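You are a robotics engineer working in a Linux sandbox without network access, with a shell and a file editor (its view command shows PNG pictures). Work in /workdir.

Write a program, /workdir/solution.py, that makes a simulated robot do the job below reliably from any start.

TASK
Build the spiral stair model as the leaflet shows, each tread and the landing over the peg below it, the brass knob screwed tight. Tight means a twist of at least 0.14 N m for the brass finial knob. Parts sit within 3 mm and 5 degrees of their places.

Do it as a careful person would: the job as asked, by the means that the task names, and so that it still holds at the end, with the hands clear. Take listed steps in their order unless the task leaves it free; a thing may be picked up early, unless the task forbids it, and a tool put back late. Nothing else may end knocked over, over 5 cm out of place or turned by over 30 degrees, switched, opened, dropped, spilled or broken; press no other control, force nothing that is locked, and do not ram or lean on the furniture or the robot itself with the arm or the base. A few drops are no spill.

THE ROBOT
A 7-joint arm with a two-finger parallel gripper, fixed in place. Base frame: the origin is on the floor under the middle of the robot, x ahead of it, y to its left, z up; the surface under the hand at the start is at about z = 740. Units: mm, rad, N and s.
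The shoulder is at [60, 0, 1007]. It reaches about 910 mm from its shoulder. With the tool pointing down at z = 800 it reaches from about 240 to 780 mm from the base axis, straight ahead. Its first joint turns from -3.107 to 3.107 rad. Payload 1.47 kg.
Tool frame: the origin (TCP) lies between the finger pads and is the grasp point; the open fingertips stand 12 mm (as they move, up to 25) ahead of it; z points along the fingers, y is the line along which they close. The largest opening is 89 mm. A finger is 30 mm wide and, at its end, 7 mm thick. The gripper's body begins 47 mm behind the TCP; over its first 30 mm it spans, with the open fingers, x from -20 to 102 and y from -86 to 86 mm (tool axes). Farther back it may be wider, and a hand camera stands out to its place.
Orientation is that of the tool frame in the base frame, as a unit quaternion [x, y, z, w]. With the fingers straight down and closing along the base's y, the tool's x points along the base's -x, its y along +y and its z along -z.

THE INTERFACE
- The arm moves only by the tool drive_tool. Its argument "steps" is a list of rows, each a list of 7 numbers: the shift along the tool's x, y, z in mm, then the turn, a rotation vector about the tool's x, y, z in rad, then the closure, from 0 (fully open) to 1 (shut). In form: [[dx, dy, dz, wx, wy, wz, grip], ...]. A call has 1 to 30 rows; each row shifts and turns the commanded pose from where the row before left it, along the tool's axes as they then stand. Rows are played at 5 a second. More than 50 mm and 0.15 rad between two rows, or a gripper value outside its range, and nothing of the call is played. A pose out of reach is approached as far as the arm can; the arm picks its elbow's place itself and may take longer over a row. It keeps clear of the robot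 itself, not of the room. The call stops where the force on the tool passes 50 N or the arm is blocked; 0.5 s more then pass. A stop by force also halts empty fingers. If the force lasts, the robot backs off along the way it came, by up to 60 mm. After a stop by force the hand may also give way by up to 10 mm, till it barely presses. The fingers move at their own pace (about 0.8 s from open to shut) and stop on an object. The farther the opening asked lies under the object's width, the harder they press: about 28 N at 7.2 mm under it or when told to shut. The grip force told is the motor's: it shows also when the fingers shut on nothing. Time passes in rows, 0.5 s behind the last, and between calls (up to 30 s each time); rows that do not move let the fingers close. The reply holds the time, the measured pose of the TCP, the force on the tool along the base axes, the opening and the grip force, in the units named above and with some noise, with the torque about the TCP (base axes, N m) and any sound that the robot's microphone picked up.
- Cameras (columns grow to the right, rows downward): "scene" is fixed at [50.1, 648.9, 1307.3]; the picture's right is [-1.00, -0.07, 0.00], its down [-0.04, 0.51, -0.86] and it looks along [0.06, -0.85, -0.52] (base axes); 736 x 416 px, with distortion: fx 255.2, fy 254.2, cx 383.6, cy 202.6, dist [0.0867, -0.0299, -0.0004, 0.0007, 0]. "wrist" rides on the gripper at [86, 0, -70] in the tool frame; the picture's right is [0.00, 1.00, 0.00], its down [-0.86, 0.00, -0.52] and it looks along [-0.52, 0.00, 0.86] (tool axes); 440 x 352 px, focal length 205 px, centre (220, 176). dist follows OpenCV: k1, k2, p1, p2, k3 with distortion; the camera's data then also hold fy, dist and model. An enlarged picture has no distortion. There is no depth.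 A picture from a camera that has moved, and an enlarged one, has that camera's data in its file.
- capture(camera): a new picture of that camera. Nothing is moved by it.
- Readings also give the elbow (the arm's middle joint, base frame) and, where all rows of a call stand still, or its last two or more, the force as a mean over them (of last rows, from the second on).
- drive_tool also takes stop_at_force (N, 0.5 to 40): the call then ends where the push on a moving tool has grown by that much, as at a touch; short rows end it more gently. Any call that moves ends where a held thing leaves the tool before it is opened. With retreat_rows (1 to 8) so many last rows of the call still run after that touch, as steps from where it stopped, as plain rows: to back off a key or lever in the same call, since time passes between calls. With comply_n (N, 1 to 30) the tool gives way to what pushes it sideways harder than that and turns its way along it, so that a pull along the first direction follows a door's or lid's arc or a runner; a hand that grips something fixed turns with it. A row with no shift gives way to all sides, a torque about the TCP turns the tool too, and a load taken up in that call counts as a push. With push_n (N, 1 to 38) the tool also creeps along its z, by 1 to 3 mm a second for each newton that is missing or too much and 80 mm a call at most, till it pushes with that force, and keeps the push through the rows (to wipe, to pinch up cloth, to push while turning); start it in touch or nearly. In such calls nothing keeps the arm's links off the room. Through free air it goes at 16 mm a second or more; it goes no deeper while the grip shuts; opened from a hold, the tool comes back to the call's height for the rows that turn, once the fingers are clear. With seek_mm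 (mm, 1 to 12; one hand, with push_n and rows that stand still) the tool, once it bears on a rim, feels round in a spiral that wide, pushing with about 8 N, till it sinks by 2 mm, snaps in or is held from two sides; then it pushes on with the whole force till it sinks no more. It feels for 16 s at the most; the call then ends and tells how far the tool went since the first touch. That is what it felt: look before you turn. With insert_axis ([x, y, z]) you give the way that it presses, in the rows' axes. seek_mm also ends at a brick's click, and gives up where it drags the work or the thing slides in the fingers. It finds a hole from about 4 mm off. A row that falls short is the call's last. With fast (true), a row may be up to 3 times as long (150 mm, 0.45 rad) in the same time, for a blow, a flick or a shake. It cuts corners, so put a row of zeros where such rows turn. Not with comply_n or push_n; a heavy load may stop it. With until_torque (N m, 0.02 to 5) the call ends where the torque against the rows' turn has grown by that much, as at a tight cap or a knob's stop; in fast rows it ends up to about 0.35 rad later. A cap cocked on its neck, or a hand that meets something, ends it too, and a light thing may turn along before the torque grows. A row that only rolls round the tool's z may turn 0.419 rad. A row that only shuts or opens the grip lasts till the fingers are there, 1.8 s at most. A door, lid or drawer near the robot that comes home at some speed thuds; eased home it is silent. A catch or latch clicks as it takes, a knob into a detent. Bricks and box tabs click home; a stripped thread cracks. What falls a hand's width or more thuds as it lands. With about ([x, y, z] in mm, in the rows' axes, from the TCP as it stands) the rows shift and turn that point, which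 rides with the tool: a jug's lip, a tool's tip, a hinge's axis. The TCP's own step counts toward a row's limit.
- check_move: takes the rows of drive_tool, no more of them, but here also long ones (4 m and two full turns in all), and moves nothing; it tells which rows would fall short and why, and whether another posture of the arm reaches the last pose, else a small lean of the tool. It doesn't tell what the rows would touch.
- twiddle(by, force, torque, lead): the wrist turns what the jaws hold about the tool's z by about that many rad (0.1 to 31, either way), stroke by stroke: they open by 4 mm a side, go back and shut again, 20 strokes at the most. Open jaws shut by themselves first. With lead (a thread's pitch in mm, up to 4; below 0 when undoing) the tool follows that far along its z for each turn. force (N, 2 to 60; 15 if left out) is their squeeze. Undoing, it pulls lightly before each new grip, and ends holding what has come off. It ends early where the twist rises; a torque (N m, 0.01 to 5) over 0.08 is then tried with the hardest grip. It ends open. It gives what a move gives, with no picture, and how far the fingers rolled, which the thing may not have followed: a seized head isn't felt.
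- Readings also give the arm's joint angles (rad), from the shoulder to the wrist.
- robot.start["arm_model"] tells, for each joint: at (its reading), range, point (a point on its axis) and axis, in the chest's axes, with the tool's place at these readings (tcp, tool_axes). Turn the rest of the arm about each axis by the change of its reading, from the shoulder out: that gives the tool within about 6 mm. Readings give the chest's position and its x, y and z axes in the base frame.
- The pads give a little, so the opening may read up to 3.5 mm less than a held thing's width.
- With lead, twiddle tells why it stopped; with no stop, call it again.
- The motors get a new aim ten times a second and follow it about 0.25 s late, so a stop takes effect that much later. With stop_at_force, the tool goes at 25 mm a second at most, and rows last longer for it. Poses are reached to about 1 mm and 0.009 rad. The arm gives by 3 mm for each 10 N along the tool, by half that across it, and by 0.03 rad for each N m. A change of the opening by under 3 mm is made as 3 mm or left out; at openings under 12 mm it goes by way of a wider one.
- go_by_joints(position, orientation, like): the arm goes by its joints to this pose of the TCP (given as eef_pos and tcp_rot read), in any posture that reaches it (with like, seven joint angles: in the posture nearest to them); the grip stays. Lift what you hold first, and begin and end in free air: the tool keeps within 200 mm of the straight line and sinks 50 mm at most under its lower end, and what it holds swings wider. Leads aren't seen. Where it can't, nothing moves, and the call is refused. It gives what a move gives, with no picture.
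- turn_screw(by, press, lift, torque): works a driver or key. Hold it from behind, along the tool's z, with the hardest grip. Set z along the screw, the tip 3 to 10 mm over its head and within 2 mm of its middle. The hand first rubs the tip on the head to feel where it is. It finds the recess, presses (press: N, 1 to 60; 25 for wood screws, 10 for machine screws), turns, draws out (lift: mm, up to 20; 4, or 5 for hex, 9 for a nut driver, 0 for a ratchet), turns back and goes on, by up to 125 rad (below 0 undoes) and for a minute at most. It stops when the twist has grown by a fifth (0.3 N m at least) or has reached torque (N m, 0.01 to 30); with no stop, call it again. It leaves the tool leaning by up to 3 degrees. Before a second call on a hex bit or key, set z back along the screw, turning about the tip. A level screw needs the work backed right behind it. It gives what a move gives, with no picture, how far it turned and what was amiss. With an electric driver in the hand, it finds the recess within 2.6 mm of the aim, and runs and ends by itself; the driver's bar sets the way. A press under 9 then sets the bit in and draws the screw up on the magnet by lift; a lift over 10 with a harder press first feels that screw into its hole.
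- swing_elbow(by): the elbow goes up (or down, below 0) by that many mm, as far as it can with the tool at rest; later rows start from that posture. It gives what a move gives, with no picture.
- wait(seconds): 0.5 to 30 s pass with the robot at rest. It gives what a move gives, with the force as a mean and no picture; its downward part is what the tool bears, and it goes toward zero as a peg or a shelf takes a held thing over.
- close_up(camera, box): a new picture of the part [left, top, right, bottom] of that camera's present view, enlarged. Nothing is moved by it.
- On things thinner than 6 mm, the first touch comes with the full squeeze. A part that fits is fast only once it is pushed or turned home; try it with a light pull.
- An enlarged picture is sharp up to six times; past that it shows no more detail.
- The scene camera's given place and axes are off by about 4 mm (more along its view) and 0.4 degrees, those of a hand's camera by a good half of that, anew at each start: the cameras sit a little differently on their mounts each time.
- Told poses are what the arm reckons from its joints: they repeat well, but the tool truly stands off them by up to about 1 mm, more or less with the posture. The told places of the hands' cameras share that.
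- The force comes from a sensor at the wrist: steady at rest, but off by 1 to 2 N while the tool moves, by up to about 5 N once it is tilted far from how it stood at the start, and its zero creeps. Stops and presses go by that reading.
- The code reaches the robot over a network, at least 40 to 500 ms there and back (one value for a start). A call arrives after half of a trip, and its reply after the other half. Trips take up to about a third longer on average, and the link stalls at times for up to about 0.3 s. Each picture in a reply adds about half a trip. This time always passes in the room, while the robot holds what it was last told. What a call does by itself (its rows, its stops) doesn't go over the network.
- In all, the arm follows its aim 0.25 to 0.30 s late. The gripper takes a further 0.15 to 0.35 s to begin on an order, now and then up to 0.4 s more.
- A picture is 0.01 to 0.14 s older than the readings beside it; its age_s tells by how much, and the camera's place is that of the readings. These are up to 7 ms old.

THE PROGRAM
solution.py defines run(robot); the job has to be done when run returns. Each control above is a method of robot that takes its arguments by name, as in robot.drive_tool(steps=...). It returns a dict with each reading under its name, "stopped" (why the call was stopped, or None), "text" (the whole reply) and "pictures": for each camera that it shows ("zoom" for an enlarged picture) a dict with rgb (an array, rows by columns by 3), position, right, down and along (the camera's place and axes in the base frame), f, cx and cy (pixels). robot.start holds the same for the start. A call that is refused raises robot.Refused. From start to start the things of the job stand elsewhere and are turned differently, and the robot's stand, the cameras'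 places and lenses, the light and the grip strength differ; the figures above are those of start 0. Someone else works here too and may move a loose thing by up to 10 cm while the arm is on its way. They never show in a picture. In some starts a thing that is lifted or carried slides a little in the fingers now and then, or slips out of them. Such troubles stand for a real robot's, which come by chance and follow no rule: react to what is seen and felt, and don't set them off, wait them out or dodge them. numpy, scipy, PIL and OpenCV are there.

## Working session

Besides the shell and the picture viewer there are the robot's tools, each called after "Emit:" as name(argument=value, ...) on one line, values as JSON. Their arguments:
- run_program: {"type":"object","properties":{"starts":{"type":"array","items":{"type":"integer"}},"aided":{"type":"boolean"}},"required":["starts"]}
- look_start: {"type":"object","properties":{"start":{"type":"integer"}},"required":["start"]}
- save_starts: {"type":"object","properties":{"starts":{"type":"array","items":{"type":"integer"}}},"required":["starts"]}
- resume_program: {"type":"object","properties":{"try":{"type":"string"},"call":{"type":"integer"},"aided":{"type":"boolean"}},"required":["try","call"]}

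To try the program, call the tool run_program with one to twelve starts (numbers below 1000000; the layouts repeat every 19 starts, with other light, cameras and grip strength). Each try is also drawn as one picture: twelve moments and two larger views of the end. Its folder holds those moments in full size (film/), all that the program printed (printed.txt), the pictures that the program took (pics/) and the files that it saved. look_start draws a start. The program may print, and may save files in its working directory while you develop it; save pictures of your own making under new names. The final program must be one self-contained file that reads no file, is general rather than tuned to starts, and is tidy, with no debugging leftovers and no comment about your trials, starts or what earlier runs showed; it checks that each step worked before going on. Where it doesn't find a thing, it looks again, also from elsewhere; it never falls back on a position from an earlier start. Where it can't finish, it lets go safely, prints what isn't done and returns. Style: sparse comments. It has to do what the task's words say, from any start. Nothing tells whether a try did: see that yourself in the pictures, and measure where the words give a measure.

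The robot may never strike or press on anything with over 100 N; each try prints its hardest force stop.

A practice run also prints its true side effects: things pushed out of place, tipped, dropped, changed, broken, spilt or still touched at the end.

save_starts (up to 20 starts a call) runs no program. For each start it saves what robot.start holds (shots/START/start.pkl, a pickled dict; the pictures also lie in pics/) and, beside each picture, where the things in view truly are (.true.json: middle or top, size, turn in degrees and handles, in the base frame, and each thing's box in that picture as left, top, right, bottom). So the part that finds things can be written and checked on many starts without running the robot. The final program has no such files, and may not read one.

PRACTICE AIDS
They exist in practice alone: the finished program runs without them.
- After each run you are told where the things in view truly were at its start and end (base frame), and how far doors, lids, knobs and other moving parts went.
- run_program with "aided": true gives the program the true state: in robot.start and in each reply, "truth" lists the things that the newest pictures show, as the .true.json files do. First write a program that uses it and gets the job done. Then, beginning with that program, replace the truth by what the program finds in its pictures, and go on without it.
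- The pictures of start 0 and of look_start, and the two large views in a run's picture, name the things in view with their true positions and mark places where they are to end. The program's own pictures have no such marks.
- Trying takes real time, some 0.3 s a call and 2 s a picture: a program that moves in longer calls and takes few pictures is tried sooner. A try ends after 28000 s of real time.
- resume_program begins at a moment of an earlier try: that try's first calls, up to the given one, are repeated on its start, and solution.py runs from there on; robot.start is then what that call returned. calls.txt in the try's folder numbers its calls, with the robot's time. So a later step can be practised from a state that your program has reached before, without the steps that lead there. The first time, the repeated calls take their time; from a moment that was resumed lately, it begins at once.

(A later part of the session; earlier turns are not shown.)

View /workdir/pics/m.png

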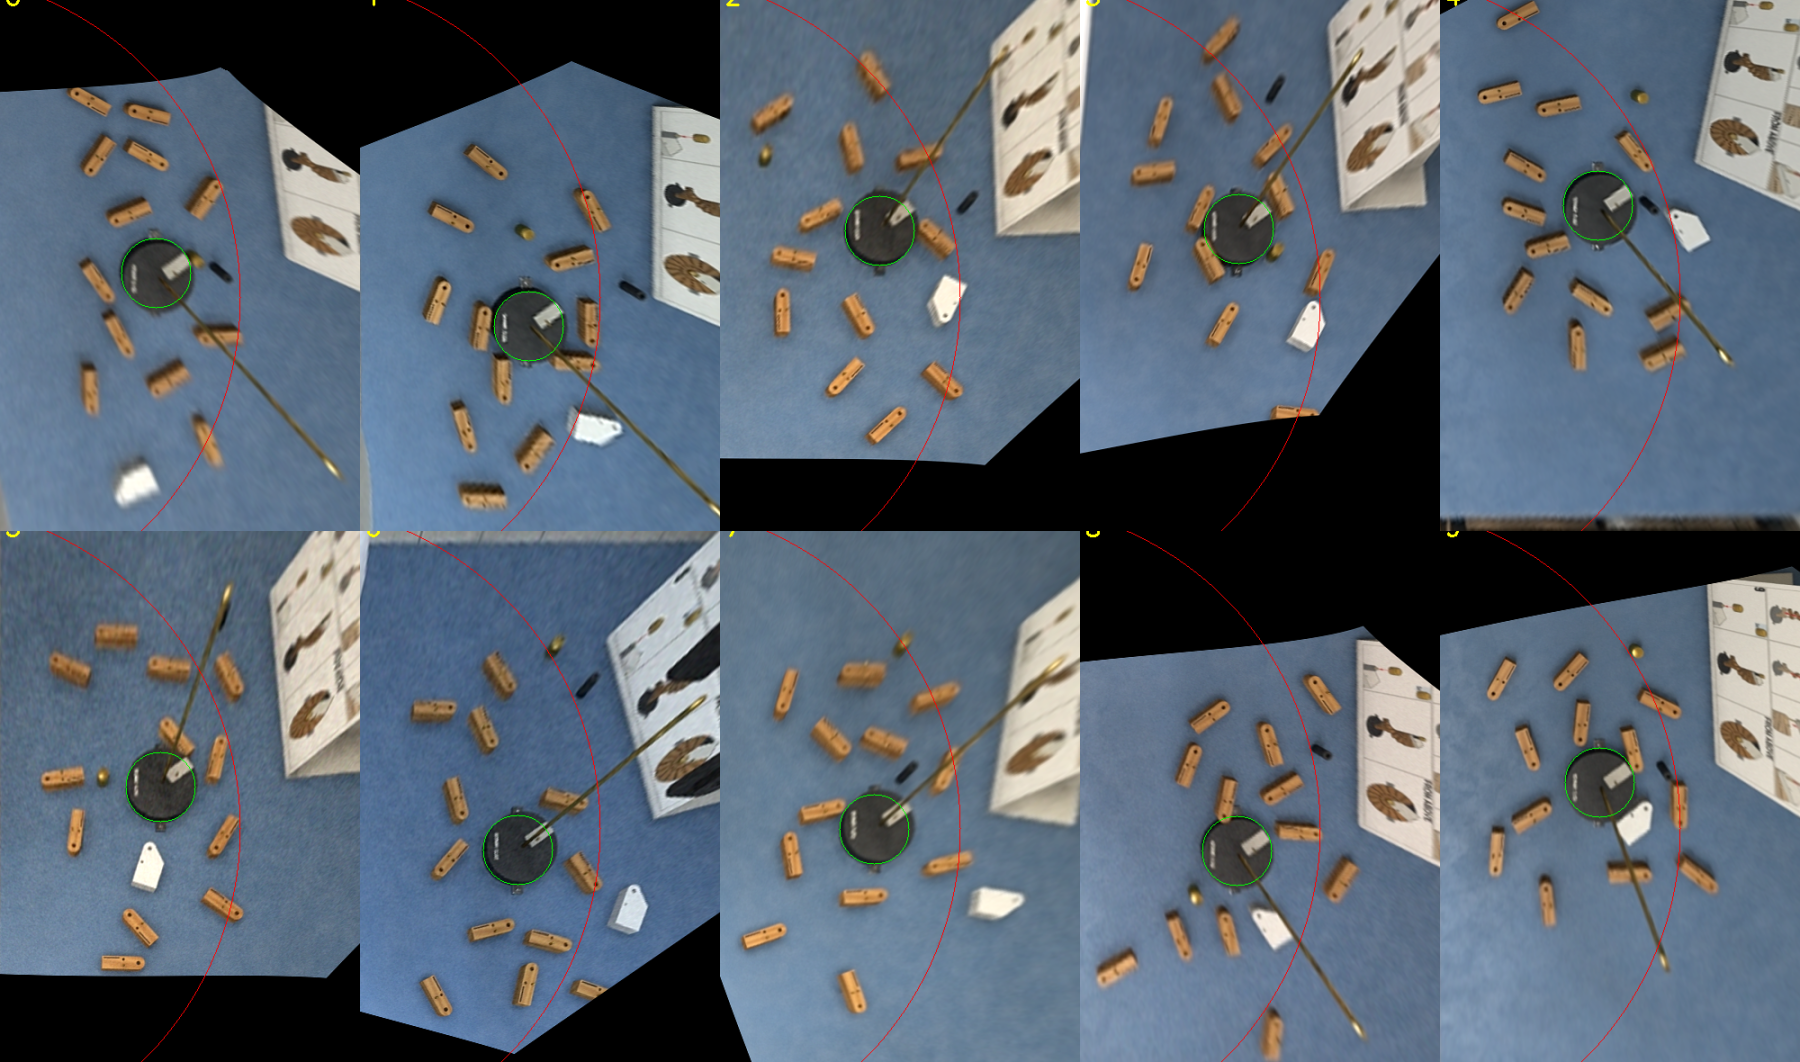

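View /workdir/pics/m2.png

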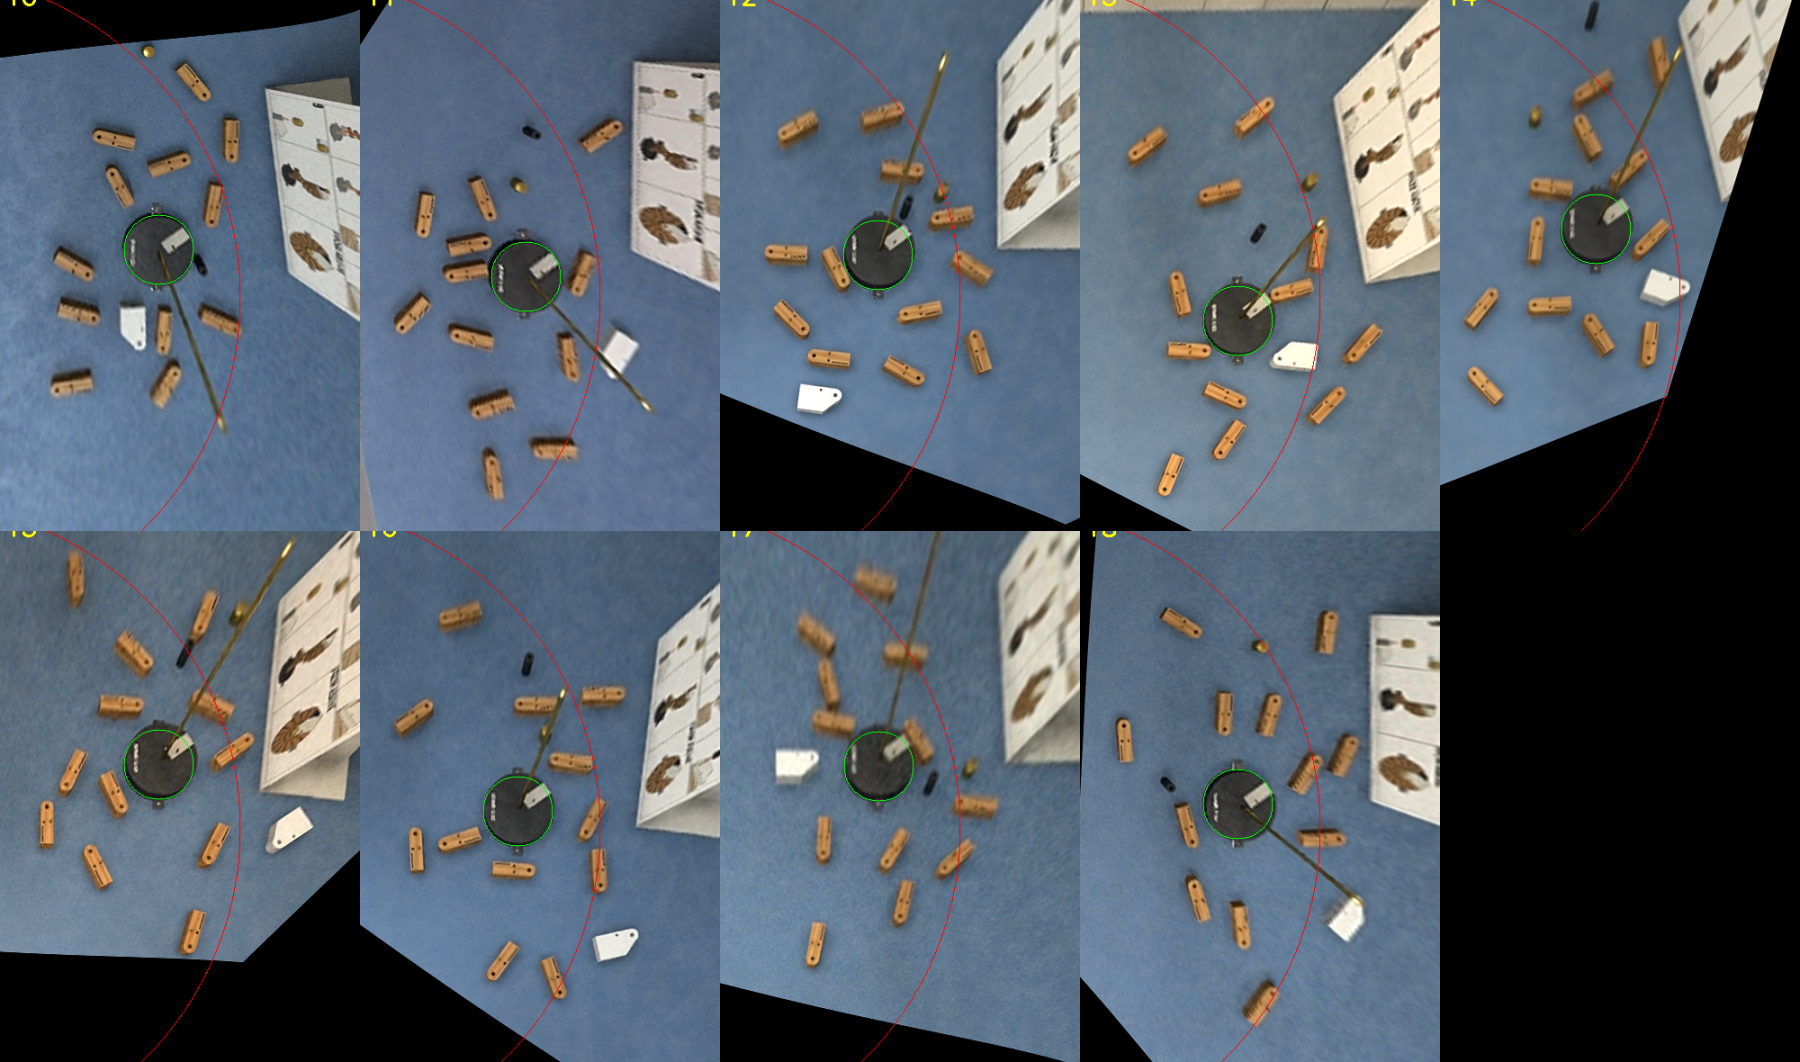

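```bash
cd /workdir; python - <<'E'
import pickle,numpy as np
for i in range(19):
    s=pickle.load(open(f'shots/{i}/start.pkl','rb'))
    print(i,s['chest position'],np.array(s['chest axes'])[0],np.array(s['chest axes'])[2],s['eef_pos'],np.round(s['pictures']['scene']['position']),np.round(s['arm_model']['joints'][1]['point'],1) if 'joints' in s['arm_model'] else '')
print(s['arm_model'])
E
cat runs/008_start5/printed.txt | tail -45
```

```text
0 [0.2, 0.1, 1007.1] [ 1.e+00 -4.e-04  0.e+00] [0. 0. 1.] [297.0, -360.7, 1187.3] [  50.  649. 1307.] 
1 [0.1, -0.1, 1007.0] [ 1.e+00 -4.e-04  0.e+00] [0. 0. 1.] [345.5, -171.6, 1177.0] [  50.  499. 1307.] 
2 [0.1, -0.1, 1007.1] [ 1.e+00 -4.e-04  0.e+00] [0. 0. 1.] [414.9, 261.5, 1162.8] [  50. -649. 1467.] 
3 [-0.1, -0.1, 1006.9] [ 1.e+00 -4.e-04  0.e+00] [0. 0. 1.] [317.4, -46.9, 1195.1] [  50. -649. 1467.] 
4 [-0.1, -0.0, 1007.0] [ 1.e+00 -4.e-04  0.e+00] [0. 0. 1.] [307.7, 90.1, 1153.7] [ 220.  649. 1307.] 
5 [-0.2, -0.0, 1007.0] [1. 0. 0.] [0. 0. 1.] [255.6, 385.9, 1171.3] [ 400. -499. 1307.] 
6 [-0.1, -0.1, 1006.9] [ 1.e+00 -4.e-04  0.e+00] [0. 0. 1.] [397.7, -236.3, 1107.2] [  50. -499. 1307.] 
7 [0.1, -0.2, 1007.2] [ 1.e+00 -4.e-04  0.e+00] [0. 0. 1.] [360.6, 253.7, 1193.5] [  51. -500. 1307.] 
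8 [0.1, 0.0, 1007.0] [ 1.e+00 -4.e-04  0.e+00] [0. 0. 1.] [381.8, -88.4, 1100.9] [ 220.  499. 1307.] 
9 [-0.1, 0.1, 1007.1] [ 1.e+00 -4.e-04  0.e+00] [0. 0. 1.] [380.4, -92.4, 1124.3] [ 400.  649. 1307.] 
10 [-0.1, -0.0, 1007.0] [ 1.e+00 -4.e-04  0.e+00] [0. 0. 1.] [299.0, 115.0, 1191.9] [ 400.  649. 1307.] 
11 [-0.1, 0.0, 1007.0] [ 1.e+00 -4.e-04  0.e+00] [0. 0. 1.] [343.3, -344.6, 1171.7] [  51.  649. 1467.] 
12 [0.1, 0.1, 1007.1] [1. 0. 0.] [0. 0. 1.] [324.2, 330.2, 1192.8] [ 400. -499. 1307.] 
13 [-0.0, -0.1, 1007.0] [ 1.e+00 -4.e-04  0.e+00] [0. 0. 1.] [290.8, 134.0, 1176.8] [ 220. -499. 1467.] 
14 [0.1, -0.1, 1006.9] [ 1.e+00 -4.e-04  0.e+00] [0. 0. 1.] [390.0, 30.0, 1182.3] [ 219. -647. 1465.] 
15 [-0.1, -0.0, 1006.9] [1. 0. 0.] [0. 0. 1.] [271.5, 429.1, 1143.2] [ 220. -499. 1307.] 
16 [0.1, 0.1, 1007.0] [ 1.e+00 -4.e-04  0.e+00] [0. 0. 1.] [347.9, 405.4, 1149.4] [ 400. -499. 1467.] 
17 [-0.0, -0.0, 1007.0] [ 1.e+00 -4.e-04  0.e+00] [0. 0. 1.] [448.9, -202.1, 1159.6] [ 400. -649. 1308.] 
18 [0.1, -0.1, 1007.1] [1. 0. 0.] [0. 0. 1.] [331.4, -160.9, 1161.3] [  51.  500. 1467.] 
{'at': [-0.66113, -0.49201, 0.08447, 1.94098, 0.03997, 1.69053, 2.559], 'range': [[-3.05433, 3.05433], [-2.02458, 2.05949], [-3.05433, 3.05433], [-0.05236, 3.15905], [-3.05433, 3.05433], [-1.65806, 3.10669], [-3.05433, 3.05433]], 'point': [[60.0, 0.0, 0.0], [60.0, 0.0, 0.0], [-49.2, 85.0, 258.3], [-10.1, 60.2, 283.0], [267.9, -119.0, 400.9], [267.9, -119.0, 400.9], [331.4, -160.8, 304.0]], 'axis': [[0.0, 0.0, 1.0], [0.614, 0.7893, 0.0], [-0.3728, 0.29, 0.8814], [0.5531, 0.8321, -0.0398], [0.8294, -0.5456, 0.12], [0.5496, 0.8355, -0.0001], [0.0004, -0.0003, -1.0]], 'slides': [False, False, False, False, False, False, False], 'tcp': [331.5, -160.8, 154.2], 'tool_axes': [[-1.0, -0.0007, -0.0004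], [-0.0007, 1.0, -0.0003], [0.0004, -0.0003, -1.0]]}
4 15.9 [0.1 0.  0. ] [ 0. -0.  0.]
5 18.3 [ 0.   0.  -0.1] [ 0. -0.  0.]
6 20.7 [ 0.   0.1 -0.3] [-0. -0.  0.]
7 23.3 [ 0.3  0.  -0.3] [0. 0. 0.]
8 25.7 [ 0.  -0.1 -0.2] [0. 0. 0.]
cmd-persist test
[0, 0, 0] [-0.02 -0.22 -0.1 ] [-4.47 -0.16  1.15] [0.2, 0.5, 0.4]
[0, 0, 30] [-0.97  0.15 -0.5 ] [ 0.96 -1.75  1.15] [0.4, 0.1, 0.2]
[0, 0, 0] [-0.72 -0.01 -0.5 ] [ 0.96 -1.75  1.15] [0.3, 0.3, 0.1]
[0.3, 0, 0] [ 0.04 -0.58 -0.2 ] [ 0.96 -1.75  1.15] [0.2, 0.3, 0.3]
[0.3, 0, 0] [-0.34 -0.52 -0.3 ] [ 0.96 -1.75  1.15] [0.1, 0.6, 0.2]
[0, 0.3, 0] [ 0.31  0.19 -0.5 ] [ 0.96 -1.75  1.15] [0.6, 0.2, 0.2]
[0, 0.3, 0] [ 0.25 -0.2  -0.4 ] [ 0.96 -1.75  1.15] [0.5, 0.3, 0.0]
[0, 0, 0.3] [ 0.45 -0.44  0.4 ] [ 0.96 -1.75  1.15] [0.2, 0.7, 0.2]
[0, 0, 0.3] [ 0.37 -0.39  0.  ] [ 0.96 -1.75  1.15] [0.4, 0.7, 0.2]
[0, 0, 0] [ 0.37 -0.39  0.  ] [ 0.96 -1.75  1.15] [0.3, 0.7, 0.2]
[10, 0, 0] [-0.28 -0.45 -0.1 ] [ 0.96 -1.75  1.15] [0.3, 0.1, 0.7]
[0, 0, 0] [-0.15 -0.42  0.  ] [ 0.96 -1.75  1.15] [0.4, 0.1, 0.4]
[-10, 0, 0] [ 0.31 -0.47 -0.1 ] [ 0.96 -1.75  1.15] [0.5, 0.5, -0.2]
[0, 10, 0] [-0.56 -0.17  0.3 ] [ 0.96 -1.75  1.15] [0.4, -0.1, 0.0]
[0, -10, 0] [ 0.25  0.16 -0.1 ] [ 0.96 -1.75  1.15] [0.4, 0.6, -0.1]
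[0, 0, 10] [-0.38 -0.26 -0.2 ] [ 0.96 -1.75  1.15] [0.5, -0.2, 0.0]
[0, 0, -10] [ 0.2  -0.28  0.2 ] [ 0.96 -1.75  1.15] [0.7, 0.3, 0.0]
[0, 0, 40] [-0.8   0.01 -0.1 ] [ 0.96 -1.75  1.15] [0.5, -0.1, -0.1]
[0, 0, 40] [-0.44  0.01  0.1 ] [ 0.96 -1.75  1.15] [0.5, 0.3, 0.0]
[0, 0, 0] [-0.03  0.1  -0.3 ] [ 0.96 -1.75  1.15] [0.6, 0.5, 0.1]
touch
0 88.7 [330.2, -330.2, 752.4] [0.4, -0.1, 0.7] stopped in row 27: the force on the tool changed by as much as was asked; the commanded pose now lies on the row's line, as far along as the tool got [330.2, -330.2, 752.4] [0.2, -0.1, 0.6]
    [330.2, -330.2, 752.4] [0.1, 0.2, 0.5]
    [330.1, -330.0, 753.3] [0.5, 0.0, -0.1]
0.25 66.7 [330.3, -330.3, 759.7] [0.8, 0.2, 0.5] stopped in row 8: the force on the tool changed by as much as was asked; the commanded pose now lies on the row's line, as far along as the tool got [330.3, -330.2, 759.7] [0.8, 0.1, 0.4]
    [330.3, -330.2, 759.7] [0.9, 0.1, 0.4]
    [330.2, -330.4, 760.6] [0.8, 0.1, 0.2]
0.5 44.1 [330.3, -330.2, 763.8] [0.4, 0.1, 0.9] stopped in row 10: the force on the tool changed by as much as was asked; the commanded pose now lies on the row's line, as far along as the tool got [330.4, -330.3, 763.8] [0.7, 0.1, 0.6]
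    [330.4, -330.3, 763.8] [0.6, 0.1, 0.6]
    [330.2, -330.0, 764.6] [0.6, 0.2, -0.2]
0.6 36.0 [330.0, -329.9, 764.6] [0.7, 0.5, 0.3] stopped in row 12: the force on the tool changed by as much as was asked; the commanded pose now lies on the row's line, as far along as the tool got [330.0, -329.9, 764.6] [0.6, 0.5, 0.1]
    [330.0, -329.9, 764.6] [0.7, 0.5, 0.2]
    [330.1, -329.8, 765.5] [0.7, 0.3, 0.4]
0.7 26.7 [330.0, -329.9, 765.1] [0.8, 0.2, 0.3] stopped in row 12: the force on the tool changed by as much as was asked; the commanded pose now lies on the row's line, as far along as the tool got [330.0, -329.9, 765.2] [0.7, 0.4, 0.0]
    [330.0, -329.9, 765.2] [0.7, 0.1, 0.2]
    [330.0, -329.6, 766.1] [0.5, 0.2, -0.2]
1.0 0.0 [330.2, -329.6, 764.3] [0.5, 0.4, 0.7] stopped in row 13: the force on the tool changed by as much as was asked; the commanded pose now lies on the row's line, as far along as the tool got [330.2, -329.6, 764.3] [0.6, 0.4, 0.3]
    [330.2, -329.6, 764.3] [0.5, 0.4, 0.1]
    [330.2, -329.5, 765.5] [0.9, 0.2, -0.3]
```

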